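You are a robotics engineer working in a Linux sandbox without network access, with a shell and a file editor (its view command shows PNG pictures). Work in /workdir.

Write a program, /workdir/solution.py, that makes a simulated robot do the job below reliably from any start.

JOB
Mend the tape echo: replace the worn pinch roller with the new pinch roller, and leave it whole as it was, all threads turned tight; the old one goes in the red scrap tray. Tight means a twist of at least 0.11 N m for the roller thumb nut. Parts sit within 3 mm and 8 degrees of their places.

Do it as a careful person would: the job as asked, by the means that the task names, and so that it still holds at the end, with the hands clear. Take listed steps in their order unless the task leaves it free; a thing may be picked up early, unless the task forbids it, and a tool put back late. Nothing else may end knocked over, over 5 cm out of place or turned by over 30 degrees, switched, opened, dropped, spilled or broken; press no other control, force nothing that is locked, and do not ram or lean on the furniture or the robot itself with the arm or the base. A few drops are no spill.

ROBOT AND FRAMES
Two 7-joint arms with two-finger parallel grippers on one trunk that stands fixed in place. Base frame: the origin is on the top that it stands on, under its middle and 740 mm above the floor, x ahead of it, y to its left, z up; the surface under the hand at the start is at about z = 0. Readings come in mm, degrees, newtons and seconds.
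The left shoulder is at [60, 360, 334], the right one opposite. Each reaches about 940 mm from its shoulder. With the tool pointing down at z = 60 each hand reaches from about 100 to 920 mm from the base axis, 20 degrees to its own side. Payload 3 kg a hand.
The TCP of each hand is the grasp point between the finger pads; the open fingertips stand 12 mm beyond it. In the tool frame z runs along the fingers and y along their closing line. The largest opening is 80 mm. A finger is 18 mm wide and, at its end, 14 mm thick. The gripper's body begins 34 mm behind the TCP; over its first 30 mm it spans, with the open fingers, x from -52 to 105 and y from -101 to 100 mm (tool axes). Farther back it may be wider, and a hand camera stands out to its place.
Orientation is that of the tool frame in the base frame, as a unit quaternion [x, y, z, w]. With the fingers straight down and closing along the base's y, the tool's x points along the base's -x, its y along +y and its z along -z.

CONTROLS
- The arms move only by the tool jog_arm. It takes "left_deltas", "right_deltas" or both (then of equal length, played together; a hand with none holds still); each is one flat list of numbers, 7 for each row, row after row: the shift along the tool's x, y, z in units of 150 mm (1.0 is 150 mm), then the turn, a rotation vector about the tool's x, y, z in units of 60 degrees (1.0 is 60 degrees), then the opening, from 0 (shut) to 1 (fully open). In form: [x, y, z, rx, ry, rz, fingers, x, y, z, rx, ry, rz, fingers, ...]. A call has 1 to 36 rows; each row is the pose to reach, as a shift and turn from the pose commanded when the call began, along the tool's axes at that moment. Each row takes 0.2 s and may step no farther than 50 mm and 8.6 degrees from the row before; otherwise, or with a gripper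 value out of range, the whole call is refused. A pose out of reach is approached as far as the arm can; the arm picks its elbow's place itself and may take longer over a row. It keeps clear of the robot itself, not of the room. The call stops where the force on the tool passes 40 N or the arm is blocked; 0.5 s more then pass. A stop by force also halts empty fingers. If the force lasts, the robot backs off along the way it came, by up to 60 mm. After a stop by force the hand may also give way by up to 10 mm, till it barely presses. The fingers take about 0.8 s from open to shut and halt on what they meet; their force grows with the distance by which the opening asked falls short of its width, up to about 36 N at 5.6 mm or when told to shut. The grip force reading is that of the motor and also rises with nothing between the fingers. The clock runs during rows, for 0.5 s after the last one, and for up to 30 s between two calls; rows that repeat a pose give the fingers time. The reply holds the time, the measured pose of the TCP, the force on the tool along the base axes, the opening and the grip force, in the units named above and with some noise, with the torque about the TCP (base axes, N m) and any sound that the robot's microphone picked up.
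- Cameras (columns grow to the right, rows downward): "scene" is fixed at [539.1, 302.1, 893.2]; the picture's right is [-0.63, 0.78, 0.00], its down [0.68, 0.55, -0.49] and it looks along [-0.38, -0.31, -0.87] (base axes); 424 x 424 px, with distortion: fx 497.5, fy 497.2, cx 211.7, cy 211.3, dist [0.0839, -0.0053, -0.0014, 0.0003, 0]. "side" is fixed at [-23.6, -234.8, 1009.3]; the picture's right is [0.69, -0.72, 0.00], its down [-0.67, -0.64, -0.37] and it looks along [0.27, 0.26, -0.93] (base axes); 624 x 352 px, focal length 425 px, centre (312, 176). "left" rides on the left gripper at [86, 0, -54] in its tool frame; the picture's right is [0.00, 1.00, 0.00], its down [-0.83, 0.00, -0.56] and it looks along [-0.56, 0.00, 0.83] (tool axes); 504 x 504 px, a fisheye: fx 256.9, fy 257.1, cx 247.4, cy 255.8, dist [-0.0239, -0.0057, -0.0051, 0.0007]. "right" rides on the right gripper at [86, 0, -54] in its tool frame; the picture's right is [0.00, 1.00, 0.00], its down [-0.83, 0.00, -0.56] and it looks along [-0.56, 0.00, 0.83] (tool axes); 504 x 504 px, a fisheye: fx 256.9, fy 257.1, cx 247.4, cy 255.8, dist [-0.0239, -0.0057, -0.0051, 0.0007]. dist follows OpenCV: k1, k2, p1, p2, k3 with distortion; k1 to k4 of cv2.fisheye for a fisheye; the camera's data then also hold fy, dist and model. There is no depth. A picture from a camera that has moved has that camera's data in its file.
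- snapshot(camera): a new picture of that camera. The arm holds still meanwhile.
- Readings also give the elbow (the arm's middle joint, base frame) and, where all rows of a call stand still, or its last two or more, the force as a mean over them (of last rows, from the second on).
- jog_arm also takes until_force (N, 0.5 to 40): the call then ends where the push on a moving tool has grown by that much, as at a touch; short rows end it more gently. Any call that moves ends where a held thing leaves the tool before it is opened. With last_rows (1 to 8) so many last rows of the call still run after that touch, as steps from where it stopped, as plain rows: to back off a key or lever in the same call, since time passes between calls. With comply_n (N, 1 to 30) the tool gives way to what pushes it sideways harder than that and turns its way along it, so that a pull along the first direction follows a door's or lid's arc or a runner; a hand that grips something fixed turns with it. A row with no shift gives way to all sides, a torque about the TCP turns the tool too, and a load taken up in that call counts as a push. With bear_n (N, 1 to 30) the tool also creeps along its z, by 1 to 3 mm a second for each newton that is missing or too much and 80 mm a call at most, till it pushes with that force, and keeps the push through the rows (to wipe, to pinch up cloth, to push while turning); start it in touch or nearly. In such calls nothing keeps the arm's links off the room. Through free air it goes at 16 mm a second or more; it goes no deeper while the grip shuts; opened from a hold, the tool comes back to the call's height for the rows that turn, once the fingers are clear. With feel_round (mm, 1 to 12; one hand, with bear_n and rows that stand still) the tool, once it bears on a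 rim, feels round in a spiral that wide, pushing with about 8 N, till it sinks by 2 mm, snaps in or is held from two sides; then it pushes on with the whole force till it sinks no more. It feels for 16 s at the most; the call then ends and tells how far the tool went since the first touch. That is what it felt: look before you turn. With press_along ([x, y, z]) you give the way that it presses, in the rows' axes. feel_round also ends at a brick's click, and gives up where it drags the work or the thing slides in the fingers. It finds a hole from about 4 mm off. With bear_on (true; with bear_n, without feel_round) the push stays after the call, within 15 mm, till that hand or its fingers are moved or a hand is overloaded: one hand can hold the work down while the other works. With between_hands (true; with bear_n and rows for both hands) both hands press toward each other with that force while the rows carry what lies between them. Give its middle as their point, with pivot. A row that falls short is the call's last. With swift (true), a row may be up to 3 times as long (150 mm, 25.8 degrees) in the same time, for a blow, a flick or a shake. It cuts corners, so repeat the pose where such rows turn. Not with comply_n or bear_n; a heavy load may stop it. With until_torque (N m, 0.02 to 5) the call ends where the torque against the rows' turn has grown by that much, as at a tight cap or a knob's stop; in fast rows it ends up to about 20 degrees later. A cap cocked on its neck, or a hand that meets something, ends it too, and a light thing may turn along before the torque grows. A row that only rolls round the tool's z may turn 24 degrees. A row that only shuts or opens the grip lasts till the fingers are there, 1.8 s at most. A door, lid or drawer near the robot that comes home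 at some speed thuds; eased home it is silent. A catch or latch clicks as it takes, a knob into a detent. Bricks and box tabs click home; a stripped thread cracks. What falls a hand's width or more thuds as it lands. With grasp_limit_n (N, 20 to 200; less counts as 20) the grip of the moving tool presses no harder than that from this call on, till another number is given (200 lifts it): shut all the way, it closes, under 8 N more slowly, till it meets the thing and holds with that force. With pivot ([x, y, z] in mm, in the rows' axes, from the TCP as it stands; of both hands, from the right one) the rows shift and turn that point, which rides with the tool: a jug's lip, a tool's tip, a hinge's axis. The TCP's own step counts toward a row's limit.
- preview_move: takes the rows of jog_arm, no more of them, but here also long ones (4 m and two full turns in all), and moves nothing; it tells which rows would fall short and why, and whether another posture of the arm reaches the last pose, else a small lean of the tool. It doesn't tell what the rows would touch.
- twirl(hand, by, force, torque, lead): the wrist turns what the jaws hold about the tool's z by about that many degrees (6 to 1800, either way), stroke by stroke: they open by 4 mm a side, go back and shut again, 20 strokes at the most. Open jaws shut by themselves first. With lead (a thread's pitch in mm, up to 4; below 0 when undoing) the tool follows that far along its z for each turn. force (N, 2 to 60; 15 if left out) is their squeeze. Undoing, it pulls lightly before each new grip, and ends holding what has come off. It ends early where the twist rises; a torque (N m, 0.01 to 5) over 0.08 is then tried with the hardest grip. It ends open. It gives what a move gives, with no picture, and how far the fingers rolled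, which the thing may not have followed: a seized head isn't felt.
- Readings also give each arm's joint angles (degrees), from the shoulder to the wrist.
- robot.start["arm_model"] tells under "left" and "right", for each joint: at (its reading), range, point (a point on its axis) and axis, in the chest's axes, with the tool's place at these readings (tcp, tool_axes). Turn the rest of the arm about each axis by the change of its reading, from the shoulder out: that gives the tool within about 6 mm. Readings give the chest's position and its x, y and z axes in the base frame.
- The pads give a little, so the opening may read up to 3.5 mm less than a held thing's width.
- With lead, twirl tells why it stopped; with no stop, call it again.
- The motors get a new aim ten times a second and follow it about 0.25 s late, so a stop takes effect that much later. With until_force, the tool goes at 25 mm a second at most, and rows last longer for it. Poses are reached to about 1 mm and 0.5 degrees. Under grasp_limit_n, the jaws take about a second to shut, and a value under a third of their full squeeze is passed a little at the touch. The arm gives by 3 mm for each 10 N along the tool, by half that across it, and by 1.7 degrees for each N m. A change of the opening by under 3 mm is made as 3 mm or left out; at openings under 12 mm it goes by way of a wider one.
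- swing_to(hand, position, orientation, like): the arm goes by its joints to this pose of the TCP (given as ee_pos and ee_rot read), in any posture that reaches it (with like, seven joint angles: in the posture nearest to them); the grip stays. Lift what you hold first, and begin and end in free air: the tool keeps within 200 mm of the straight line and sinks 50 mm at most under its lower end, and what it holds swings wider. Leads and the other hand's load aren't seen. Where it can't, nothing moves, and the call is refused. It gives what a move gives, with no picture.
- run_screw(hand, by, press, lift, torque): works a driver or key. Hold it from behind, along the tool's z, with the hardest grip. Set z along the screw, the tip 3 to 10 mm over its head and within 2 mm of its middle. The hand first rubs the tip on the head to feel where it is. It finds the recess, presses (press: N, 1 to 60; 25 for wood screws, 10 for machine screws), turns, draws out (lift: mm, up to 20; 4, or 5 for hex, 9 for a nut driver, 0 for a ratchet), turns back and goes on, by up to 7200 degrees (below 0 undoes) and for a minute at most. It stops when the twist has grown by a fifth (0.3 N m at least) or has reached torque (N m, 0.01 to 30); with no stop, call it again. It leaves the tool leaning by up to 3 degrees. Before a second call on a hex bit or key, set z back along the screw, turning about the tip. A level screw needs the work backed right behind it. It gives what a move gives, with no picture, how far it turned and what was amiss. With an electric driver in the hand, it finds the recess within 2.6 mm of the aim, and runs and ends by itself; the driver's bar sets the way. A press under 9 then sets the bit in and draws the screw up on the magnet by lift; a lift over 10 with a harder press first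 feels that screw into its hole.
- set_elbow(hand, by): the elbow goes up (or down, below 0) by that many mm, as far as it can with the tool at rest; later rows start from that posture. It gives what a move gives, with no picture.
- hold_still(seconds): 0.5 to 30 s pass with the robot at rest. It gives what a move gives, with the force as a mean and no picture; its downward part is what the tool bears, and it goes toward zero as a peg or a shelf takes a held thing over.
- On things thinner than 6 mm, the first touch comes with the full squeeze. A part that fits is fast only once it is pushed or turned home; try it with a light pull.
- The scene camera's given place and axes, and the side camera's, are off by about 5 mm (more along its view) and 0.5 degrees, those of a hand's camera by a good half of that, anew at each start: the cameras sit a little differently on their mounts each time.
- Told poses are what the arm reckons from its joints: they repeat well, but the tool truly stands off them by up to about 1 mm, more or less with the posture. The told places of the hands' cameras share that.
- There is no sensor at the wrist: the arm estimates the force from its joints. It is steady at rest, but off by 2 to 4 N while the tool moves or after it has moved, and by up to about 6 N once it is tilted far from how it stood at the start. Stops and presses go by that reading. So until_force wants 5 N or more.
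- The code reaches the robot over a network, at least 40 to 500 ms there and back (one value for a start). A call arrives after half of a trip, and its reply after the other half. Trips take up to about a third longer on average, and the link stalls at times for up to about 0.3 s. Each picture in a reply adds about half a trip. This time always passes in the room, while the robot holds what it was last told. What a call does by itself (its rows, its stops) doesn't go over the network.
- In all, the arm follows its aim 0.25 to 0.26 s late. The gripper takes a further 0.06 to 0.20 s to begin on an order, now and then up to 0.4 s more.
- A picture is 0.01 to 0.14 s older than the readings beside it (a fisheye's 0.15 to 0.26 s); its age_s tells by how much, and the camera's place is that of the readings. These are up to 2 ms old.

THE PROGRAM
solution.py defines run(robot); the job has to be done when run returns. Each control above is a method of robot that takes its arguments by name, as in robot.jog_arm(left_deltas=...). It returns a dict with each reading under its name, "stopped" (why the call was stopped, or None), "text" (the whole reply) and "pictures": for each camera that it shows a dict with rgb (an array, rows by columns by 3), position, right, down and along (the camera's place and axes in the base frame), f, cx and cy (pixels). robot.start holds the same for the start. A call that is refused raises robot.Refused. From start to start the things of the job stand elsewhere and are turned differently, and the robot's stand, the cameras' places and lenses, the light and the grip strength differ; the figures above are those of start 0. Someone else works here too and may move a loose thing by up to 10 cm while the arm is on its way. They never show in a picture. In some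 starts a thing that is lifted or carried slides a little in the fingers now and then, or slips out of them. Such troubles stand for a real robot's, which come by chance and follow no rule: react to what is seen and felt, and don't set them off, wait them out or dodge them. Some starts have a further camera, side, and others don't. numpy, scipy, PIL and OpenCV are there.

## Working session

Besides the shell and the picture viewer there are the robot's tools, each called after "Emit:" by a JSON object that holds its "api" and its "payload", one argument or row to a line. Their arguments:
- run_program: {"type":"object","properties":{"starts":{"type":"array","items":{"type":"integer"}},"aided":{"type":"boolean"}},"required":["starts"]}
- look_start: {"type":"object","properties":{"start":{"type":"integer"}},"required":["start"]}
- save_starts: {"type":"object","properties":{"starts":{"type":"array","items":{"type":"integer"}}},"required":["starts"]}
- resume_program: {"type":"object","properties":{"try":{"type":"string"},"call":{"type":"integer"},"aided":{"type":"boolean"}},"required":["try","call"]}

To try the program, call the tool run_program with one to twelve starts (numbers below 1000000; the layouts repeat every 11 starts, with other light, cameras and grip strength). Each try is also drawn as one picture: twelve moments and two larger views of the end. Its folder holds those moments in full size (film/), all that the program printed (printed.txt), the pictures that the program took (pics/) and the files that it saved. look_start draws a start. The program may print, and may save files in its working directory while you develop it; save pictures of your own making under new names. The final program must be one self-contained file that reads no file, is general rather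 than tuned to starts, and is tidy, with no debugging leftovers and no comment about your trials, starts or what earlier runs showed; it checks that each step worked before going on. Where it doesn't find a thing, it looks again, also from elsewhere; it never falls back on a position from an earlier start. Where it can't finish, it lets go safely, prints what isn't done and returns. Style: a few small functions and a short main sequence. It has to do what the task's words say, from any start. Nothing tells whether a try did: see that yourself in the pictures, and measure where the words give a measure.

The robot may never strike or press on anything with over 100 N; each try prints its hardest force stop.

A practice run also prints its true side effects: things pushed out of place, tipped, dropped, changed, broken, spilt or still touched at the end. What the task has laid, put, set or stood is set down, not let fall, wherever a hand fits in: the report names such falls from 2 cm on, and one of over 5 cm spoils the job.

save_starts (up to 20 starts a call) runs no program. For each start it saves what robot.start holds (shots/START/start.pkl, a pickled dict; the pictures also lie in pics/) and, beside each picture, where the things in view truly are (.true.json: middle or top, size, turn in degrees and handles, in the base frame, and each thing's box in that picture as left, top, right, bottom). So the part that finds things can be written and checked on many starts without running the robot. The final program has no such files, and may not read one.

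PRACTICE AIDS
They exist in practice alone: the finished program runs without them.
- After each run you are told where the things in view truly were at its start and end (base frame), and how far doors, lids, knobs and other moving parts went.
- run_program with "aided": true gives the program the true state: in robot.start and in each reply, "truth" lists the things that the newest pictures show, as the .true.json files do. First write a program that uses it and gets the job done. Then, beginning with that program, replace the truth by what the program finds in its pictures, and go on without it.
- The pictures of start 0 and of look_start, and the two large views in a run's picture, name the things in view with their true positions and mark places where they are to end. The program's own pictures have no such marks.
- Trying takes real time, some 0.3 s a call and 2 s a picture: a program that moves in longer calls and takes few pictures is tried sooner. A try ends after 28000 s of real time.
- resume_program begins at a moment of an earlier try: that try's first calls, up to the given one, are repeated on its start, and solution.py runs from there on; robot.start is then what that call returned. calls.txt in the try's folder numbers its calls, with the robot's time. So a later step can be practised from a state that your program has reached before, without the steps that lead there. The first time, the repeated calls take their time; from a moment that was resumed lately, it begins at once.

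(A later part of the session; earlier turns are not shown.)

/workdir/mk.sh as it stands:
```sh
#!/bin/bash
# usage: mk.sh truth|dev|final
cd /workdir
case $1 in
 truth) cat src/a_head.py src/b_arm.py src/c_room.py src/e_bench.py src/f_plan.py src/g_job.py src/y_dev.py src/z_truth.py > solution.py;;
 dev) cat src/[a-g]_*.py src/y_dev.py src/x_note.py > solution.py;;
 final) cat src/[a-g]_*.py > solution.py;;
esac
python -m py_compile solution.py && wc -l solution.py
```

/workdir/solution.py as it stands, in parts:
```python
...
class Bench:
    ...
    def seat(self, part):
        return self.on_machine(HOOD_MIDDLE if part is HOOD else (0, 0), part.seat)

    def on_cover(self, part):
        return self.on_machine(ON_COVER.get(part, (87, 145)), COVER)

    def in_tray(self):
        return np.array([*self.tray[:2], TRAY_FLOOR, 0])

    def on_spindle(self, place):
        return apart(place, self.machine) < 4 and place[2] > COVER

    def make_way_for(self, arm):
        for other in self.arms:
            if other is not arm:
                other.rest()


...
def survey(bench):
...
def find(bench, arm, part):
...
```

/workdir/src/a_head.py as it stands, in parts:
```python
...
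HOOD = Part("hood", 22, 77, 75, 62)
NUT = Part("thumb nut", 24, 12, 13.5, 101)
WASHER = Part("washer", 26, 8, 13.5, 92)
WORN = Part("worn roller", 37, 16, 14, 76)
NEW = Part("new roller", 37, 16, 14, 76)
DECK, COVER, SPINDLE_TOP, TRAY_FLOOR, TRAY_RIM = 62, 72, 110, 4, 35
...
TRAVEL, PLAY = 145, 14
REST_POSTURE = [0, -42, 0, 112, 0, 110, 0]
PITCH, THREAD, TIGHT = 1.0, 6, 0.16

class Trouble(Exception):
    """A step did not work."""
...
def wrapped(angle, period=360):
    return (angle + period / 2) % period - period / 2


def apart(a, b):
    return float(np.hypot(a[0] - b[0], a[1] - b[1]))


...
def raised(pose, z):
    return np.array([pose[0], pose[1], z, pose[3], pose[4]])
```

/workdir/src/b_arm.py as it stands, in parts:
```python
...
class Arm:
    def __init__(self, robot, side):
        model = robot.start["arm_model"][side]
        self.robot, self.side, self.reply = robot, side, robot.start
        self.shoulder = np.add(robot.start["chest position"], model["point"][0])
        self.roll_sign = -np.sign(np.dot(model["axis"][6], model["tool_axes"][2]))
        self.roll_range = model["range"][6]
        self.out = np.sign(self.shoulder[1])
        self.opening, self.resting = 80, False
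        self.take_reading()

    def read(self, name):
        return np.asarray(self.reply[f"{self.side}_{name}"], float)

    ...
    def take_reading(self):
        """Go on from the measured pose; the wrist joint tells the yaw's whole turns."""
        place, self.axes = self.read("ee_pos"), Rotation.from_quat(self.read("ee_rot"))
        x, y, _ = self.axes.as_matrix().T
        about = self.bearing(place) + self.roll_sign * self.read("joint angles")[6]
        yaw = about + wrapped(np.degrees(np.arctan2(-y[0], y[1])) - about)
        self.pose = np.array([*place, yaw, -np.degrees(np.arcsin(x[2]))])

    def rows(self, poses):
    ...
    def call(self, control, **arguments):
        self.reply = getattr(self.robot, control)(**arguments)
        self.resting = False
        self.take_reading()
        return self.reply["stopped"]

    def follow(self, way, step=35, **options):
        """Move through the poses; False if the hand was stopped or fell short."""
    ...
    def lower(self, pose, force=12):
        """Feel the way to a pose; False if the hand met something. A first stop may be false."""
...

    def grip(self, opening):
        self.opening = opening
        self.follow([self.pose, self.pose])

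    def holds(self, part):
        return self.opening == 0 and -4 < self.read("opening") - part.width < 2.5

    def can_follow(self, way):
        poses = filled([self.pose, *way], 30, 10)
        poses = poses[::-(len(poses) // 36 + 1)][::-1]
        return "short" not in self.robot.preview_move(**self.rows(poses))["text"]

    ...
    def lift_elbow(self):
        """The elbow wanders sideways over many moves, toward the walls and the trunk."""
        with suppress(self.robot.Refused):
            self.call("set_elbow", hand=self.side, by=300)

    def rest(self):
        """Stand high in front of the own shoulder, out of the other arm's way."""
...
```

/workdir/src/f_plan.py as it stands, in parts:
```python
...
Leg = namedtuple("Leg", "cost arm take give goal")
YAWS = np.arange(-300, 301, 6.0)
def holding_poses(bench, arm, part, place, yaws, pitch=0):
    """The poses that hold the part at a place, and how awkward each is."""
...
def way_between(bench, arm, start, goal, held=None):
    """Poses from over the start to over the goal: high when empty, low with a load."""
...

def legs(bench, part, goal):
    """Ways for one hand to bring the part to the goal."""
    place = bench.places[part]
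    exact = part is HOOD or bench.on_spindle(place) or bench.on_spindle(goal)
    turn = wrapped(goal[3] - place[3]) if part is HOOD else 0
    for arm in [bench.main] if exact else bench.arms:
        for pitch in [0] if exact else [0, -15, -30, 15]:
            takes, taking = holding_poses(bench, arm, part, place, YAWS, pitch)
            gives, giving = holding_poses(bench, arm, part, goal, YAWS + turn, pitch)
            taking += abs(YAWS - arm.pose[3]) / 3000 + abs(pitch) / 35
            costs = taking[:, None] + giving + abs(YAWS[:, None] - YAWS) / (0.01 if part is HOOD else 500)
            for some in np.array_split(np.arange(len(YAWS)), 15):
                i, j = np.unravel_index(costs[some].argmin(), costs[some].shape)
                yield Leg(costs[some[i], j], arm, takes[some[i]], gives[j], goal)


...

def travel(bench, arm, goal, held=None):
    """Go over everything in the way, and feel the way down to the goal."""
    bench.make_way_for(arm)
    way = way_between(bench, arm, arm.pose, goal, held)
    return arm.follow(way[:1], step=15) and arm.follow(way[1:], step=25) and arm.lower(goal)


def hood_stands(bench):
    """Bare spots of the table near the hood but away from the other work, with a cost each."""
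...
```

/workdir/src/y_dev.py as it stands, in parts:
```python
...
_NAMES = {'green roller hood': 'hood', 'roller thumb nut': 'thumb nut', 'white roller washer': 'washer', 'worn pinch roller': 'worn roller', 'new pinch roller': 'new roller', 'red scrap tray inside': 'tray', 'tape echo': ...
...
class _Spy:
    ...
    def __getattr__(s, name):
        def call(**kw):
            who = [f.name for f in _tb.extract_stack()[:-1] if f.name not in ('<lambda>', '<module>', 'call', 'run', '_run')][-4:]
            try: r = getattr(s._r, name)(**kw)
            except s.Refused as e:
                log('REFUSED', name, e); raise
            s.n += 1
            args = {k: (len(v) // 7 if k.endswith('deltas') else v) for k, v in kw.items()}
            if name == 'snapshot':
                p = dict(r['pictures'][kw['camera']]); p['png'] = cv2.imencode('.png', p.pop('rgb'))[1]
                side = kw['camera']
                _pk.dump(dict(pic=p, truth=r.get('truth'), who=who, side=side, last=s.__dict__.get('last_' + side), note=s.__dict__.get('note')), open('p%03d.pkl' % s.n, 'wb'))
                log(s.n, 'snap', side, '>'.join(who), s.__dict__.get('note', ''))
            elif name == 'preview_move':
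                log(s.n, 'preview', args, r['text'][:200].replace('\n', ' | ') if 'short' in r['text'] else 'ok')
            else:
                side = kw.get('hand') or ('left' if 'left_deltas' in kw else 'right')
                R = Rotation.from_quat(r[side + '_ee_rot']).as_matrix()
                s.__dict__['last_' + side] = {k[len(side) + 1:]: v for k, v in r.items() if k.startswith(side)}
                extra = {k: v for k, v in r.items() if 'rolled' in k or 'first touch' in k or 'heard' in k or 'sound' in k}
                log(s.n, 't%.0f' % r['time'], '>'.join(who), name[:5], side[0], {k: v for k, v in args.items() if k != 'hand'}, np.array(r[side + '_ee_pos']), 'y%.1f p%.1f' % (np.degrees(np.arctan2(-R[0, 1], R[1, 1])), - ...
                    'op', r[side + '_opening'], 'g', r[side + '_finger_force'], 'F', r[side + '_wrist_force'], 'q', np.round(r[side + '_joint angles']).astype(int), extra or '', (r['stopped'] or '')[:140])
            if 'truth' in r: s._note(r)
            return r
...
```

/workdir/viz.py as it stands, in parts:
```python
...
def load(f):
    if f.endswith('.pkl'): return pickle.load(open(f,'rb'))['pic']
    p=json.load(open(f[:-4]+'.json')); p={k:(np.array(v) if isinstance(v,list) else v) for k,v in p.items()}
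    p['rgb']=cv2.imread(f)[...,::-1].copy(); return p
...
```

```bash
cd /workdir; python - <<'E'
s=open('src/b_arm.py').read()
s=s.replace('''        self.opening, self.resting = 80, False
''','''        self.opening, self.resting, self.heard = 80, False, ""
''')
s=s.replace('''        self.resting = False
        self.take_reading()
        return self.reply["stopped"]
''','''        self.resting = False
        self.heard += str(self.reply.get("heard", ""))
        self.take_reading()
        return self.reply["stopped"] or ""
''')
s=s.replace('''    def grip(self, opening):''','''    def press(self, force, **options):
        """Bear down, then take the push off: under load the hand would spring on as it opens."""
        idle = self.read("wrist_force")[2]
        stopped = self.call("jog_arm", **self.rows([self.pose] * 8), bear_n=force, **options)
        if not stopped:
            give = GIVE * (self.read("wrist_force")[2] - idle)
            self.call("jog_arm", **self.rows([raised(self.pose, self.pose[2] + give)] * 2))
        return stopped

    def grip(self, opening):''')
open('src/b_arm.py','w').write(s)
s=open('src/a_head.py').read()
s=s.replace('PITCH, THREAD, TIGHT = 1.0, 6, 0.16','GIVE = 0.3\nLEAD, THREAD, TIGHT = 1.0, 6, 0.16')
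open('src/a_head.py','w').write(s)
s=open('src/f_plan.py').read()
old=s[s.index('def legs('):s.index('def travel(')]
s=s.replace(old,'''def legs(bench, part, goal, holder):
    """Ways for one hand to take the part, unless it holds it already, and bring it to the goal."""
    place = bench.places[part]
    upright = part is HOOD or bench.on_spindle(place) or bench.on_spindle(goal)
    turn = wrapped(goal[3] - place[3]) if part is HOOD else 0
    for arm in [holder] if holder else [bench.main] if upright else bench.arms:
        yaws = YAWS + wrapped(arm.pose[3], 6) * bool(holder)
        for pitch in [15 * round(arm.pose[4] / 15)] if holder else [0] if upright else [0, -15, -30, 15]:
            takes, taking = holding_poses(bench, arm, part, place, yaws, pitch)
            gives, giving = holding_poses(bench, arm, part, goal, yaws + turn, pitch)
            taking = abs(yaws - arm.pose[3]) if holder else taking + abs(yaws - arm.pose[3]) / 3000
            giving += abs(pitch) / 35 + 9 * (pitch != 0 and upright)
            costs = taking[:, None] + giving + abs(yaws[:, None] - yaws) / (0.01 if part is HOOD else 500)
            for some in np.array_split(np.arange(len(yaws)), 15):
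                j, i = np.unravel_index(costs.T[some].argmin(), (len(some), len(yaws)))
                yield Leg(costs[i, some[j]], arm, arm.pose if holder else takes[i], gives[some[j]], goal)


def next_leg(bench, part, goals, holder=None):
    """The easiest leg that the arm can really follow, to one of some goals with a cost each."""
    choices = [leg._replace(cost=leg.cost + cost) for cost, goal in goals for leg in legs(bench, part, goal, holder)]
    for leg in sorted((leg for leg in choices if leg.cost < 5), key=lambda leg: leg.cost)[:40]:
        arm = leg.arm
        bench.make_way_for(arm)
        there = [] if holder else [*way_between(bench, arm, arm.pose, leg.take), leg.take]
        if arm.can_follow([*there, *way_between(bench, arm, leg.take, leg.give, part), leg.give]):
            return leg
    raise Trouble(f"no hand can move the {part.name}")


''')
s+='''

def goals_for(bench, part, aim):
    """Where the part may go next; the cover also serves to pass a part from hand to hand."""
    if aim == "aside":
        return hood_stands(bench) if part is HOOD else [(0, bench.on_cover(part))]
    goals = [(0, bench.seat(part) if aim == "seat" else bench.in_tray())]
    if part is not HOOD and apart(bench.places[part], bench.on_cover(part)) > 15:
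        goals.append((0.8, bench.on_cover(part)))
    return goals


def arrived(bench, part, aim):
    place = bench.places[part]
    if part is HOOD and aim == "aside":
        return place[2] < 5
    goal, near = {"aside": (bench.on_cover(part), 15), "tray": (bench.in_tray(), 32), "seat": (bench.seat(part), 3)}[aim]
    return apart(place, goal) < near and abs(place[2] - goal[2]) < 3
'''
open('src/f_plan.py','w').write(s)
E
cat > src/g_job.py <<'E'


# ---------------------------------------------------------------- handling the parts

def above(pose, part):
    return raised(pose, pose[2] - part.grip + part.height + 28)


def take(bench, part, goals):
    """Look, and grip the part where it lies. Gives the arm, or None if it has to be tried anew."""
    leg = next_leg(bench, part, goals)
    arm, expected = leg.arm, bench.places[part]
    arm.opening = part.width + PLAY
    there = travel(bench, arm, above(leg.take, part))
    place = bench.places[part] = find(bench, arm, part)
    if not there or apart(place, expected) > 7 or abs(place[2] - expected[2]) > 3 or apart(arm.pose, leg.take) > 5:
        return None
    pose = np.array([*place[:2], *leg.take[2:]])
    if arm.follow([raised(pose, arm.pose[2])]) and arm.lower(pose):
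        arm.grip(0)
    if arm.holds(part):
        return arm
    let_go(arm, part)
    return None


def let_go(arm, part):
    arm.grip(part.width + PLAY)
    arm.follow([above(arm.pose, part)], step=10)
    arm.lift_elbow()


def set_down(bench, part, leg):
    arm = leg.arm
    if travel(bench, arm, raised(leg.give, leg.give[2] + 25), part):
        arm.lower(raised(leg.give, leg.give[2] - 6), force=6)
    return arm.pose[2] < leg.give[2] + 12 and apart(arm.pose, leg.give) < 5


def slide_on(bench, part, leg):
    """Feel the part onto the spindle and down to its seat, the nut down to its thread."""
    arm, rim = leg.arm, SPINDLE_TOP + part.grip
    if not travel(bench, arm, raised(leg.give, rim + 12), part):
        return False
    sank = "sank" in arm.press(8, feel_round=4)
    if not (sank and arm.holds(part) and apart(arm.pose, leg.give) < 6):
        return False
    if part is NUT:
        screw_tight(arm)
    return True


def snap_on(bench, part, leg):
    """Press the hood home over its plate till it clicks, trying it a little turned if need be."""
    arm = leg.arm
    if not travel(bench, arm, raised(leg.give, leg.give[2] + 20), part):
        return False
    for turn in (0, 2.5, -2.5, 0, 5, -5):
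        pose, arm.heard = leg.give + [0, 0, 0, turn, 0], ""
        arm.follow([raised(pose, pose[2] + 14)], step=8)
        arm.heard = ""
        arm.lower(pose, force=6)
        if not arm.holds(part):
            return False
        arm.press(30, comply_n=3)
        if "snap" in arm.heard:
            return True
    return False


def put(bench, arm, part, aim):
    """Bring the held part toward its aim, or else aside; it may slip out on the way."""
    for attempt in (aim, "aside", "aside"):
        leg = next_leg(bench, part, goals_for(bench, part, attempt), arm)
        fit = set_down if apart(leg.goal, bench.seat(part)) > 1 else snap_on if part is HOOD else slide_on
        if fit(bench, part, leg):
            return leg.goal
        if not arm.holds(part):
            return np.array([*arm.pose[:2], 0, leg.goal[3]])
    raise Trouble(f"the {part.name} can't be set down")


def bring(bench, part, aim):
    """Move a part until it is seen where it should be, wherever it gets to meanwhile."""
    for _ in range(12):
        arm = take(bench, part, goals_for(bench, part, aim))
        if arm:
            if part is NUT and bench.on_spindle(bench.places[NUT]):
                unscrew(arm)
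            bench.places[part] = put(bench, arm, part, aim)
            let_go(arm, part)
            bench.places[part] = find(bench, arm, part)
            if arrived(bench, part, aim):
                return
    raise Trouble(f"the {part.name} does not get to its place")


def unscrew(arm):
    for _ in range(6):
        if "come off" in arm.call("twirl", hand=arm.side, by=-1800, lead=-LEAD, force=30):
            return
    raise Trouble("the thumb nut does not come off")


def screw_tight(arm):
    def tighten(by):
        return "twist" in arm.call("twirl", hand=arm.side, by=by, lead=LEAD, force=20, torque=TIGHT)

    if any(tighten(1800) for _ in range(5)):
        if any(tighten(40) and abs(arm.reply["fingers rolled"]) < 4 for _ in range(4)):
            return
    raise Trouble("the thumb nut does not get tight")


def clear_hands(bench):
    """Set down whatever is still held, and go to rest."""
    for arm in bench.arms:
        if arm.opening == 0 and arm.read("opening") > 3:
            arm.lower(raised(arm.pose, 10), force=6)
        arm.grip(56)
        arm.rest()


def run(robot):
    bench = Bench(robot)
    steps = [("hood off", HOOD, "aside"), ("thumb nut off", NUT, "aside"), ("washer off", WASHER, "aside"),
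             ("worn roller into the tray", WORN, "tray"), ("new roller on", NEW, "seat"),
             ("washer on", WASHER, "seat"), ("thumb nut on and tight", NUT, "seat"), ("hood on", HOOD, "seat")]
    try:
        survey(bench)
        while steps:
            bring(bench, *steps[0][1:])
            steps.pop(0)
    except (Trouble, robot.Refused) as why:
        print(f"Stopped: {why}. Not done: {', '.join(step[0] for step in steps)}.")
    clear_hands(bench)
E
sed -i "s/if f.name not in ('<lambda>', '<module>', 'call', 'run', '_run')/if f.name not in ('<lambda>', '<module>', 'call', 'run', '_run', '_run_code', '_run_module_as_main', 'follow', 'bring', '<genexpr>')/" src/y_dev.py
./mk.sh truth; cat > tmp/fake.py <<'E'
import sys,json,glob,pickle,time,os
os.chdir('/workdir/tmp')
exec(open('/workdir/solution.py').read())
class Rb: 
    Refused=Exception
for i in range(11):
    rb=Rb(); rb.start=pickle.load(open(f'/workdir/shots/{i}/start.pkl','rb'))
    rb.truth={_NAMES.get(t['name'],t['name']):t for f in glob.glob(f'/workdir/shots/{i}/pics/*.true.json') for t in json.load(open(f))['things']}
    rb.snapshot=lambda **k:None
    Arm.follow=lambda s,way,**k:(setattr(s,'pose',way[-1]),True)[1] if len(way) else True
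    Arm.can_follow=lambda s,way:True
    Arm.rest=lambda s:setattr(s,'pose',np.array([340,390*s.out,620,0,0.]))
    b=Bench(rb); t=time.time(); survey(b)
    print(i,b.main.side,'machine',b.machine,'%.1f'%(time.time()-t))
    for part,aim in ((HOOD,'aside'),(NUT,'aside'),(WASHER,'aside'),(WORN,'tray'),(NEW,'seat'),(WASHER,'seat'),(NUT,'seat'),(HOOD,'seat')):
        for k in range(3):
            t=time.time(); leg=next_leg(b,part,goals_for(b,part,aim)); leg.arm.pose=leg.take+0.2; l2=next_leg(b,part,goals_for(b,part,aim),leg.arm)
            w=np.array(way_between(b,leg.arm,leg.take,l2.give,part))
            if part in (HOOD,WORN,NEW) and not (part is HOOD and aim=='seat'): print('    ',part.name,leg.arm.side,'%.2f'%leg.cost,leg.take,l2.give,'%.1fs'%(time.time()-t),np.round(w[::2,2]-part.grip).astype(int))
            b.places[part]=l2.goal; leg.arm.pose=l2.give
            if arrived(b,part,aim): break
E
python tmp/fake.py
```

```text
635 solution.py
0 left machine [ 175.1 -134.8  -12. ] 0.8
     hood left 1.14 [ 181. -136.  137.    0.    0.] [ 435.  -270.    75.     0.2    0. ] 0.9s [127 127 127  86  86  86  44  44]
     worn roller left 0.86 [ 175.1 -134.8   90.   -42.     0. ] [290.4 -11.   86.  -41.8   0. ] 0.2s [124 124 121  94  94]
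     worn roller right 0.52 [290.4 -11.   86.  150.    0. ] [310.  207.   18.  150.2   0. ] 0.5s [91 86 91 91 49 49 49]
     new roller left 0.52 [ 260. -285.   14. -234.    0.] [ 175.1 -134.8   90.  -221.8    0. ] 0.7s [ 73  76  83  95 124 124]
1 right machine [242.2 -45.7  16. ] 0.8
     hood right 1.34 [248. -44. 137.  18.   0.] [ 405.  -195.    75.    18.2    0. ] 0.9s [127 127 127 106  76  76  28]
     worn roller right 1.06 [242.2 -45.7  90.   42.    0. ] [274.  339.   18.   36.2   0. ] 0.2s [124 124 106  94  94  94  86  83  49  49  49]
     new roller left 1.53 [ 204.  -281.    15.8 -192.    15. ] [ 285.9  117.7   87.8 -191.8   15. ] 0.6s [ 28  28  75  77 121 125 125 125 123  98  98]
     new roller right 0.46 [285.9 117.7  86.   42.    0. ] [242.2 -45.7  90.   42.2   0. ] 0.1s [ 91  94  95 109 124]
2 right machine [256.   38.4   6. ] 0.8
     hood right 1.07 [262.  39. 137.   6.   0.] [ 330.  -120.    75.     6.2    0. ] 1.0s [127 127 127 106  76  28]
     worn roller right 0.84 [256.   38.4  90.   30.    0. ] [327.4 191.7  86.   30.2   0. ] 0.2s [124 124 106  95  94]
     worn roller right 1.18 [327.4 191.7  86.   36.    0. ] [246.  380.   18.   42.2   0. ] 0.5s [91 94 94 83 49 49]Traceback (most recent call last):
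  File "/workdir/tmp/fake.py", line 17, in <module>
    t=time.time(); leg=next_leg(b,part,goals_for(b,part,aim)); leg.arm.pose=leg.take+0.2; l2=next_leg(b,part,goals_for(b,part,aim),leg.arm)
                       ~~~~~~~~^^^^^^^^^^^^^^^^^^^^^^^^^^^^^^
  File "<string>", line 368, in next_leg
Trouble: no hand can move the new roller
```

```bash
cd /workdir; ls; ls src tmp runs; wc -l src/*; cat mk.sh
```

```text
__pycache__
kin.py
lib0.py
mk.sh
pics
probe.py
runs
shots
solution.py
src
start0
tmp
viz.py
runs:
002_start0
003_start0
004_start0
005_start0
006_start11
006_start12
006_start13
006_start14
006_start15
006_start16
006_start17
006_start18
006_start19
006_start20
006_start21
007_start1
007_start3
007_start7
008_start0
009_start0
010_start22
010_start23
010_start24
010_start25
010_start26
010_start27
010_start28
010_start29
010_start30
010_start31
010_start32
010_start33
011_start22
011_start23
011_start24
011_start28
011_start31
011_start32

src:
a_head.py
b_arm.py
c_room.py
e_bench.py
f_plan.py
g_job.py
y_dev.py
z_truth.py

tmp:
a.png
all_left.png
all_right.png
all_scene.png
all_side.png
b.png
c.png
exp.py
fake.py
log.txt
v1.py
   75 src/a_head.py
  128 src/b_arm.py
   75 src/c_room.py
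   35 src/e_bench.py
   94 src/f_plan.py
  136 src/g_job.py
   48 src/y_dev.py
   44 src/z_truth.py
  635 total
#!/bin/bash
# usage: mk.sh truth|dev|final
cd /workdir
case $1 in
 truth) cat src/a_head.py src/b_arm.py src/c_room.py src/e_bench.py src/f_plan.py src/g_job.py src/y_dev.py src/z_truth.py > solution.py;;
 dev) cat src/[a-g]_*.py src/y_dev.py src/x_note.py > solution.py;;
 final) cat src/[a-g]_*.py > solution.py;;
esac
python -m py_compile solution.py && wc -l solution.py
```

```bash
cd /workdir; cat src/a_head.py src/b_arm.py src/c_room.py
```

```text
"""Replace the pinch roller of a tape echo.

Lengths are in mm and angles in degrees, in the base frame. A hand's pose is
[x, y, z, yaw, pitch]; a part's place is [x, y, z of its foot, yaw];
a frame on the table is [x, y, yaw].
The machine's frame lies in the roller's spindle, u toward its back, v to its left.
"""
from collections import namedtuple
from contextlib import suppress

import cv2
import numpy as np
from scipy.ndimage import maximum_filter1d
from scipy.optimize import least_squares
from scipy.spatial.transform import Rotation

# width and height; how far over its foot the TCP takes it; its foot's height on the machine
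Part = namedtuple("Part", "name width height grip seat")
HOOD = Part("hood", 22, 77, 75, 62)
NUT = Part("thumb nut", 24, 12, 13.5, 101)
WASHER = Part("washer", 26, 8, 13.5, 92)
WORN = Part("worn roller", 37, 16, 14, 76)
NEW = Part("new roller", 37, 16, 14, 76)

DECK, COVER, SPINDLE_TOP, TRAY_FLOOR, TRAY_RIM = 62, 72, 110, 4, 35
HOOD_MIDDLE, HOOD_BODY = (6, 0), 61
ON_COVER = {NUT: (87, 15), WASHER: (87, 75), WORN: (87, 145), NEW: (87, 145)}
TRAVEL, PLAY = 145, 14
REST_POSTURE = [0, -42, 0, 112, 0, 110, 0]
GIVE = 0.3
LEAD, THREAD, TIGHT = 1.0, 6, 0.16


class Trouble(Exception):
    """A step did not work."""


def turned(yaw):
    c, s = np.cos(np.radians(yaw)), np.sin(np.radians(yaw))
    return np.array([[c, -s], [s, c]])


def in_base(frame, uv):
    return np.asarray(uv, float) @ turned(frame[2]).T + frame[:2]


def in_frame(frame, xy):
    return (np.asarray(xy, float) - frame[:2]) @ turned(frame[2])


def wrapped(angle, period=360):
    return (angle + period / 2) % period - period / 2


def apart(a, b):
    return float(np.hypot(a[0] - b[0], a[1] - b[1]))


def around(count):
    angles = np.linspace(0, 2 * np.pi, count, endpoint=False)
    return np.c_[np.cos(angles), np.sin(angles)]


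def excess(amount):
    return np.maximum(0, amount) ** 2


def tool_axes(pose):
    """The fingers point down, leaning toward the heading yaw by pitch; the camera trails."""
    return Rotation.from_euler("ZY", pose[..., 3:] * [1, -1] + [0, 180], degrees=True)


def raised(pose, z):
    return np.array([pose[0], pose[1], z, pose[3], pose[4]])


# ---------------------------------------------------------------- the arms

class Arm:
    def __init__(self, robot, side):
        model = robot.start["arm_model"][side]
        self.robot, self.side, self.reply = robot, side, robot.start
        self.shoulder = np.add(robot.start["chest position"], model["point"][0])
        self.roll_sign = -np.sign(np.dot(model["axis"][6], model["tool_axes"][2]))
        self.roll_range = model["range"][6]
        self.out = np.sign(self.shoulder[1])
        self.opening, self.resting, self.heard = 80, False, ""
        self.take_reading()

    def read(self, name):
        return np.asarray(self.reply[f"{self.side}_{name}"], float)

    def bearing(self, place):
        return np.degrees(np.arctan2(place[1] - self.shoulder[1], place[0] - self.shoulder[0]))

    def take_reading(self):
        """Go on from the measured pose; the wrist joint tells the yaw's whole turns."""
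        place, self.axes = self.read("ee_pos"), Rotation.from_quat(self.read("ee_rot"))
        x, y, _ = self.axes.as_matrix().T
        about = self.bearing(place) + self.roll_sign * self.read("joint angles")[6]
        yaw = about + wrapped(np.degrees(np.arctan2(-y[0], y[1])) - about)
        self.pose = np.array([*place, yaw, -np.degrees(np.arcsin(x[2]))])

    def rows(self, poses):
        rows, last = [], np.zeros(3)
        for pose in poses:
            turn = (self.axes.inv() * tool_axes(pose)).as_rotvec(degrees=True)
            if np.linalg.norm(turn - last) > 180:
                turn *= 1 - 360 / np.linalg.norm(turn)
            shift, last = self.axes.inv().apply(pose[:3] - self.pose[:3]), turn
            rows += [*shift / 150, *turn / 60, self.opening / 80]
        return {f"{self.side}_deltas": [float(v) for v in rows]}

    def call(self, control, **arguments):
        self.reply = getattr(self.robot, control)(**arguments)
        self.resting = False
        self.heard += str(self.reply.get("heard", ""))
        self.take_reading()
        return self.reply["stopped"] or ""

    def follow(self, way, step=35, **options):
        """Move through the poses; False if the hand was stopped or fell short."""
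        poses = filled([self.pose, *way], step, 7.5)
        for i in range(0, len(poses), 22):
            batch = poses[i:i + 22]
            stopped = self.call("jog_arm", **self.rows(batch), **options)
            if stopped or np.linalg.norm(self.pose[:3] - batch[-1][:3]) > 5:
                return False
            self.pose = (self.pose + batch[-1]) / 2
            self.axes = Rotation.concatenate([self.axes, tool_axes(batch[-1])]).mean()
        return True

    def lower(self, pose, force=12):
        """Feel the way to a pose; False if the hand met something. A first stop may be false."""
        for _ in range(2):
            if self.follow([pose], step=5, until_force=force):
                return True
            if "changed by" not in (self.reply["stopped"] or ""):
                break
        return False

    def press(self, force, **options):
        """Bear down, then take the push off: under load the hand would spring on as it opens."""
        idle = self.read("wrist_force")[2]
        stopped = self.call("jog_arm", **self.rows([self.pose] * 8), bear_n=force, **options)
        if not stopped:
            give = GIVE * (self.read("wrist_force")[2] - idle)
            self.call("jog_arm", **self.rows([raised(self.pose, self.pose[2] + give)] * 2))
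        return stopped

    def grip(self, opening):
        self.opening = opening
        self.follow([self.pose, self.pose])

    def holds(self, part):
        return self.opening == 0 and -4 < self.read("opening") - part.width < 2.5

    def can_follow(self, way):
        poses = filled([self.pose, *way], 30, 10)
        poses = poses[::-(len(poses) // 36 + 1)][::-1]
        return "short" not in self.robot.preview_move(**self.rows(poses))["text"]

    def strain(self, poses):
        """0 for an easy pose, growing toward the ends of the reach and the wrist's roll."""
        along = tool_axes(poses).apply([0, 0, 1])
        wrist = poses[:, :3] - 207 * along - self.shoulder
        depth = np.sum(wrist * along, axis=1)
        span = np.hypot(np.linalg.norm(wrist - depth[:, None] * along, axis=1) - 88, depth)
        roll = self.roll_sign * (poses[:, 3] - self.bearing(poses[0]))
        spare = np.minimum(roll - self.roll_range[0], self.roll_range[1] - roll)
        return excess((330 - span) / 80) + excess((span - 630) / 65) + excess((40 - spare) / 25)

    def across(self, start, goal):
        """Closely spaced poses from start to goal, bent round the arm's own base."""
        poses = np.array([start, *filled([start, goal], 20, 7)])
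        offset = poses[:, :2] - self.shoulder[:2]
        radius = np.linalg.norm(offset, axis=1)
        least = np.linspace(min(radius[0], 340), min(radius[-1], 340), len(poses))
        poses[:, :2] += offset * np.maximum(0, least / radius - 1)[:, None]
        return poses

    def lift_elbow(self):
        """The elbow wanders sideways over many moves, toward the walls and the trunk."""
        with suppress(self.robot.Refused):
            self.call("set_elbow", hand=self.side, by=300)

    def rest(self):
        """Stand high in front of the own shoulder, out of the other arm's way."""
        if not self.resting:
            self.follow([raised(self.pose, max(self.pose[2], 340))])
            self.call("swing_to", hand=self.side, position=[340, self.shoulder[1] + 30 * self.out, 620],
                      orientation=[0, 1, 0, 0], like=REST_POSTURE)
            self.resting = True


def filled(way, step, turn):
    """The poses after the first, with more between them so that no step is too long."""
    poses = []
    for a, b in zip(way, way[1:]):
        count = max(1, np.linalg.norm((b - a)[:3]) / step, np.linalg.norm((b - a)[3:]) / turn)
        poses += list(np.linspace(a, b, int(np.ceil(count)) + 1)[1:])
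    return poses


# ---------------------------------------------------------------- room for the hand

def box(frame, u0, u1, v0, v1, top):
    """An obstacle that stands on the table: middle, yaw, half sizes and height."""
    middle = in_base(frame, [(u0 + u1) / 2, (v0 + v1) / 2])
    return np.array([*middle, frame[2], (u1 - u0) / 2, (v1 - v0) / 2, top])


def robot_boxes(arms):
    origin = np.zeros(3)
    boxes = [box(origin, -120, 70, -30, 30, 107), box(origin, -50, 50, -50, 50, 50), box(origin, -80, 20, -22, 22, 900)]
    for arm in arms:
        boxes += [box(np.array([*arm.shoulder[:2], yaw]), -62, 62, -62, 62, 420) for yaw in (0, 45)]
        boxes.append(box(np.array([*arm.shoulder[:2], 0]), -100, 75, -100, 100, 80))
    return boxes


def machine_boxes(frame):
    return [box(frame, -66, 122, -73, 203, DECK), box(frame, -80, -60, 35, 155, 45),
            box(frame, 62, 112, -20, 186, COVER), box(frame, 0, 40, 55, 190, 80),
            box(frame, 22, 28, -3, 3, 95), box(frame, -3, 3, -3, 3, SPINDLE_TOP)]


def tray_boxes(frame):
    return [box(frame + [0, 0, yaw], 49, 55, -55, 55, TRAY_RIM) for yaw in (0, 90, 180, 270)]


def leaflet_boxes(frame):
    """Steps over the leaning sheet; the frame lies in the middle of its lower edge."""
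    return [box(frame, 0.55 * (top - 30), 195, -212, 212, top) for top in range(30, 271, 30)]


def part_boxes(part, place):
    frame, r = place[[0, 1, 3]], 0.45 * part.width
    boxes = [box(frame, -r, r, -r, r, place[2] + part.height)]
    if part is HOOD:
        boxes.append(box(frame, -38, 38, -46, 46, place[2] + HOOD_BODY))
    return boxes


def hand_points(opening, held=None):
    """Points in the tool frame on the fingers, the body, its two attachments, the wrist and the load."""
    def block(xs, ys, zs):
        return np.stack(np.meshgrid(xs, ys, zs), -1).reshape(-1, 3)

    def ring(radius, z):
        return np.c_[radius * around(16), np.full(16, z)]

    pad = opening / 2
    return np.vstack([
        block([-9, 0, 9], [-pad - 14, -pad - 2, pad + 2, pad + 14], [11, 0]),
        block([-10, 10], [-pad - 21, pad + 21], [-15]), block([-11, 11], [-pad - 28, pad + 28], [-25]),
        block([-22, 22], np.linspace(-101, 101, 13), [-34, -50, -70, -110]),
        block([-52], [-16, 0, 16], [-42, -54, -66, -80]), block([-37], [-16, 16], [-42]),
        block([50, 70, 88, 105], [-14, 14], [-49, -64, -78]), ring(48, -110), ring(62, -170), ring(62, -240),
        *[ring(radius, held.grip) for radius in ([20, 40, 60] if held is HOOD else [held.width / 2] if held else [])]])


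def gaps(poses, points, boxes):
    """For each box, how far each point of each pose lies beside it, and how far above it."""
    points = points @ tool_axes(poses).as_matrix().transpose(0, 2, 1) + poses[:, None, :3]
    for b in boxes:
        beside = np.maximum(np.abs(in_frame(b, points[..., :2])) - b[3:5], 0)
        yield np.linalg.norm(beside, axis=2), points[..., 2] - b[5]


def clearance(poses, points, boxes):
    """For each pose, the least distance from the boxes; 0 in touch or inside."""
    return np.min([np.hypot(beside, np.maximum(over, 0)).min(axis=1) for beside, over in gaps(poses, points, boxes)], axis=0)


def headroom(poses, points, boxes, margin=14):
    """For each pose, how far it has to rise to clear the boxes under it."""
    return np.max([np.where(beside < margin, margin - over, -1e3).max(axis=1) for beside, over in gaps(poses, points, boxes)], axis=0)
```

```bash
cd /workdir; cat src/e_bench.py src/f_plan.py src/g_job.py
```

```text
# ---------------------------------------------------------------- what is known of the table

class Bench:
    def __init__(self, robot):
        self.robot = robot
        self.arms = [Arm(robot, "left"), Arm(robot, "right")]
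        self.main = self.machine = self.tray = None
        self.places, self.others, self.bare = {}, [], []
        self.trunk = robot_boxes(self.arms)

    def obstacles(self, but):
        boxes = self.others + machine_boxes(self.machine) + tray_boxes(self.tray)
        return boxes + [b for part, place in self.places.items() if part is not but for b in part_boxes(part, place)]

    def on_machine(self, uv, z):
        return np.array([*in_base(self.machine, uv), z, self.machine[2]])

    def seat(self, part):
        return self.on_machine(HOOD_MIDDLE if part is HOOD else (0, 0), part.seat)

    def on_cover(self, part):
        return self.on_machine(ON_COVER.get(part, (87, 145)), COVER)

    def in_tray(self):
        return np.array([*self.tray[:2], TRAY_FLOOR, 0])

    def on_spindle(self, place):
        return apart(place, self.machine) < 4 and place[2] > COVER

    def make_way_for(self, arm):
        for other in self.arms:
            if other is not arm:
                other.rest()


# ---------------------------------------------------------------- choosing a hand and its way

Leg = namedtuple("Leg", "cost arm take give goal")
YAWS = np.arange(-300, 301, 6.0)


def holding_poses(bench, arm, part, place, yaws, pitch=0):
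    """The poses that hold the part at a place, and how awkward each is."""
    z = place[2] + part.grip + 7 * abs(np.sin(np.radians(pitch)))
    poses = np.array([[*place[:2], z, yaw, pitch] for yaw in yaws])
    boxes = [b for b in bench.obstacles(part) + bench.trunk if b[5] > place[2] + 1 and apart(b, place) < 500]
    room = clearance(poses, hand_points(part.width + PLAY), boxes)
    return poses, arm.strain(poses) + excess((20 - room) / 17) + 5 * (room < 0.5)


def way_between(bench, arm, start, goal, held=None):
    """Poses from over the start to over the goal: high when empty, low with a load."""
    poses = arm.across(start, goal)
    boxes = bench.obstacles(held) + bench.trunk[:2]
    needed = poses[:, 2] + headroom(poses, hand_points(arm.opening, held), boxes)
    poses[:, 2] = np.maximum(maximum_filter1d(needed, 3), held.grip + 28 if held else np.maximum(poses[:, 2], TRAVEL))
    poses[0, 2] = max(poses[0, 2], start[2])
    return list(poses)


def legs(bench, part, goal, holder):
    """Ways for one hand to take the part, unless it holds it already, and bring it to the goal."""
    place = bench.places[part]
    upright = part is HOOD or bench.on_spindle(place) or bench.on_spindle(goal)
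    turn = wrapped(goal[3] - place[3]) if part is HOOD else 0
    for arm in [holder] if holder else [bench.main] if upright else bench.arms:
        yaws = YAWS + wrapped(arm.pose[3], 6) * bool(holder)
        for pitch in [15 * round(arm.pose[4] / 15)] if holder else [0] if upright else [0, -15, -30, 15]:
            takes, taking = holding_poses(bench, arm, part, place, yaws, pitch)
            gives, giving = holding_poses(bench, arm, part, goal, yaws + turn, pitch)
            taking = abs(yaws - arm.pose[3]) if holder else taking + abs(yaws - arm.pose[3]) / 3000
            giving += abs(pitch) / 35 + 9 * (pitch != 0 and upright)
            costs = taking[:, None] + giving + abs(yaws[:, None] - yaws) / (0.01 if part is HOOD else 500)
            for some in np.array_split(np.arange(len(yaws)), 15):
                j, i = np.unravel_index(costs.T[some].argmin(), (len(some), len(yaws)))
                yield Leg(costs[i, some[j]], arm, arm.pose if holder else takes[i], gives[some[j]], goal)


def next_leg(bench, part, goals, holder=None):
    """The easiest leg that the arm can really follow, to one of some goals with a cost each."""
    choices = [leg._replace(cost=leg.cost + cost) for cost, goal in goals for leg in legs(bench, part, goal, holder)]
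    for leg in sorted((leg for leg in choices if leg.cost < 5), key=lambda leg: leg.cost)[:40]:
        arm = leg.arm
        bench.make_way_for(arm)
        there = [] if holder else [*way_between(bench, arm, arm.pose, leg.take), leg.take]
        if arm.can_follow([*there, *way_between(bench, arm, leg.take, leg.give, part), leg.give]):
            return leg
    raise Trouble(f"no hand can move the {part.name}")


def travel(bench, arm, goal, held=None):
    """Go over everything in the way, and feel the way down to the goal."""
    bench.make_way_for(arm)
    way = way_between(bench, arm, arm.pose, goal, held)
    return arm.follow(way[:1], step=15) and arm.follow(way[1:], step=25) and arm.lower(goal)


def hood_stands(bench):
    """Bare spots of the table near the hood but away from the other work, with a cost each."""
    hood, stands = bench.places[HOOD], []

    def cost(xy):
        crowding = sum(excess((170 - apart(xy, other)) / 40) for other in (bench.places[NEW], bench.tray))
        return apart(xy, hood) / 300 + crowding + excess((200 - xy[0]) / 100)

    for xy in sorted(bench.bare, key=cost):
        if len(stands) < 8 and all(apart(xy, stand) > 60 for _, stand in stands):
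            stands.append((cost(xy), np.array([*xy, 0, hood[3]])))
    return stands


def goals_for(bench, part, aim):
    """Where the part may go next; the cover also serves to pass a part from hand to hand."""
    if aim == "aside":
        return hood_stands(bench) if part is HOOD else [(0, bench.on_cover(part))]
    goals = [(0, bench.seat(part) if aim == "seat" else bench.in_tray())]
    if part is not HOOD and apart(bench.places[part], bench.on_cover(part)) > 15:
        goals.append((0.8, bench.on_cover(part)))
    return goals


def arrived(bench, part, aim):
    place = bench.places[part]
    if part is HOOD and aim == "aside":
        return place[2] < 5
    goal, near = {"aside": (bench.on_cover(part), 15), "tray": (bench.in_tray(), 32), "seat": (bench.seat(part), 3)}[aim]
    return apart(place, goal) < near and abs(place[2] - goal[2]) < 3


# ---------------------------------------------------------------- handling the parts

def above(pose, part):
    return raised(pose, pose[2] - part.grip + part.height + 28)


def take(bench, part, goals):
    """Look, and grip the part where it lies. Gives the arm, or None if it has to be tried anew."""
    leg = next_leg(bench, part, goals)
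    arm, expected = leg.arm, bench.places[part]
    arm.opening = part.width + PLAY
    there = travel(bench, arm, above(leg.take, part))
    place = bench.places[part] = find(bench, arm, part)
    if not there or apart(place, expected) > 7 or abs(place[2] - expected[2]) > 3 or apart(arm.pose, leg.take) > 5:
        return None
    pose = np.array([*place[:2], *leg.take[2:]])
    if arm.follow([raised(pose, arm.pose[2])]) and arm.lower(pose):
        arm.grip(0)
    if arm.holds(part):
        return arm
    let_go(arm, part)
    return None


def let_go(arm, part):
    arm.grip(part.width + PLAY)
    arm.follow([above(arm.pose, part)], step=10)
    arm.lift_elbow()


def set_down(bench, part, leg):
    arm = leg.arm
    if travel(bench, arm, raised(leg.give, leg.give[2] + 25), part):
        arm.lower(raised(leg.give, leg.give[2] - 6), force=6)
    return arm.pose[2] < leg.give[2] + 12 and apart(arm.pose, leg.give) < 5


def slide_on(bench, part, leg):
    """Feel the part onto the spindle and down to its seat, the nut down to its thread."""
    arm, rim = leg.arm, SPINDLE_TOP + part.grip
    if not travel(bench, arm, raised(leg.give, rim + 12), part):
        return False
    sank = "sank" in arm.press(8, feel_round=4)
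    if not (sank and arm.holds(part) and apart(arm.pose, leg.give) < 6):
        return False
    if part is NUT:
        screw_tight(arm)
    return True


def snap_on(bench, part, leg):
    """Press the hood home over its plate till it clicks, trying it a little turned if need be."""
    arm = leg.arm
    if not travel(bench, arm, raised(leg.give, leg.give[2] + 20), part):
        return False
    for turn in (0, 2.5, -2.5, 0, 5, -5):
        pose, arm.heard = leg.give + [0, 0, 0, turn, 0], ""
        arm.follow([raised(pose, pose[2] + 14)], step=8)
        arm.heard = ""
        arm.lower(pose, force=6)
        if not arm.holds(part):
            return False
        arm.press(30, comply_n=3)
        if "snap" in arm.heard:
            return True
    return False


def put(bench, arm, part, aim):
    """Bring the held part toward its aim, or else aside; it may slip out on the way."""
    for attempt in (aim, "aside", "aside"):
        leg = next_leg(bench, part, goals_for(bench, part, attempt), arm)
        fit = set_down if apart(leg.goal, bench.seat(part)) > 1 else snap_on if part is HOOD else slide_on
        if fit(bench, part, leg):
            return leg.goal
        if not arm.holds(part):
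            return np.array([*arm.pose[:2], 0, leg.goal[3]])
    raise Trouble(f"the {part.name} can't be set down")


def bring(bench, part, aim):
    """Move a part until it is seen where it should be, wherever it gets to meanwhile."""
    for _ in range(12):
        arm = take(bench, part, goals_for(bench, part, aim))
        if arm:
            if part is NUT and bench.on_spindle(bench.places[NUT]):
                unscrew(arm)
            bench.places[part] = put(bench, arm, part, aim)
            let_go(arm, part)
            bench.places[part] = find(bench, arm, part)
            if arrived(bench, part, aim):
                return
    raise Trouble(f"the {part.name} does not get to its place")


def unscrew(arm):
    for _ in range(6):
        if "come off" in arm.call("twirl", hand=arm.side, by=-1800, lead=-LEAD, force=30):
            return
    raise Trouble("the thumb nut does not come off")


def screw_tight(arm):
    def tighten(by):
        return "twist" in arm.call("twirl", hand=arm.side, by=by, lead=LEAD, force=20, torque=TIGHT)

    if any(tighten(1800) for _ in range(5)):
        if any(tighten(40) and abs(arm.reply["fingers rolled"]) < 4 for _ in range(4)):
            return
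    raise Trouble("the thumb nut does not get tight")


def clear_hands(bench):
    """Set down whatever is still held, and go to rest."""
    for arm in bench.arms:
        if arm.opening == 0 and arm.read("opening") > 3:
            arm.lower(raised(arm.pose, 10), force=6)
        arm.grip(56)
        arm.rest()


def run(robot):
    bench = Bench(robot)
    steps = [("hood off", HOOD, "aside"), ("thumb nut off", NUT, "aside"), ("washer off", WASHER, "aside"),
             ("worn roller into the tray", WORN, "tray"), ("new roller on", NEW, "seat"),
             ("washer on", WASHER, "seat"), ("thumb nut on and tight", NUT, "seat"), ("hood on", HOOD, "seat")]
    try:
        survey(bench)
        while steps:
            bring(bench, *steps[0][1:])
            steps.pop(0)
    except (Trouble, robot.Refused) as why:
        print(f"Stopped: {why}. Not done: {', '.join(step[0] for step in steps)}.")
    clear_hands(bench)
```

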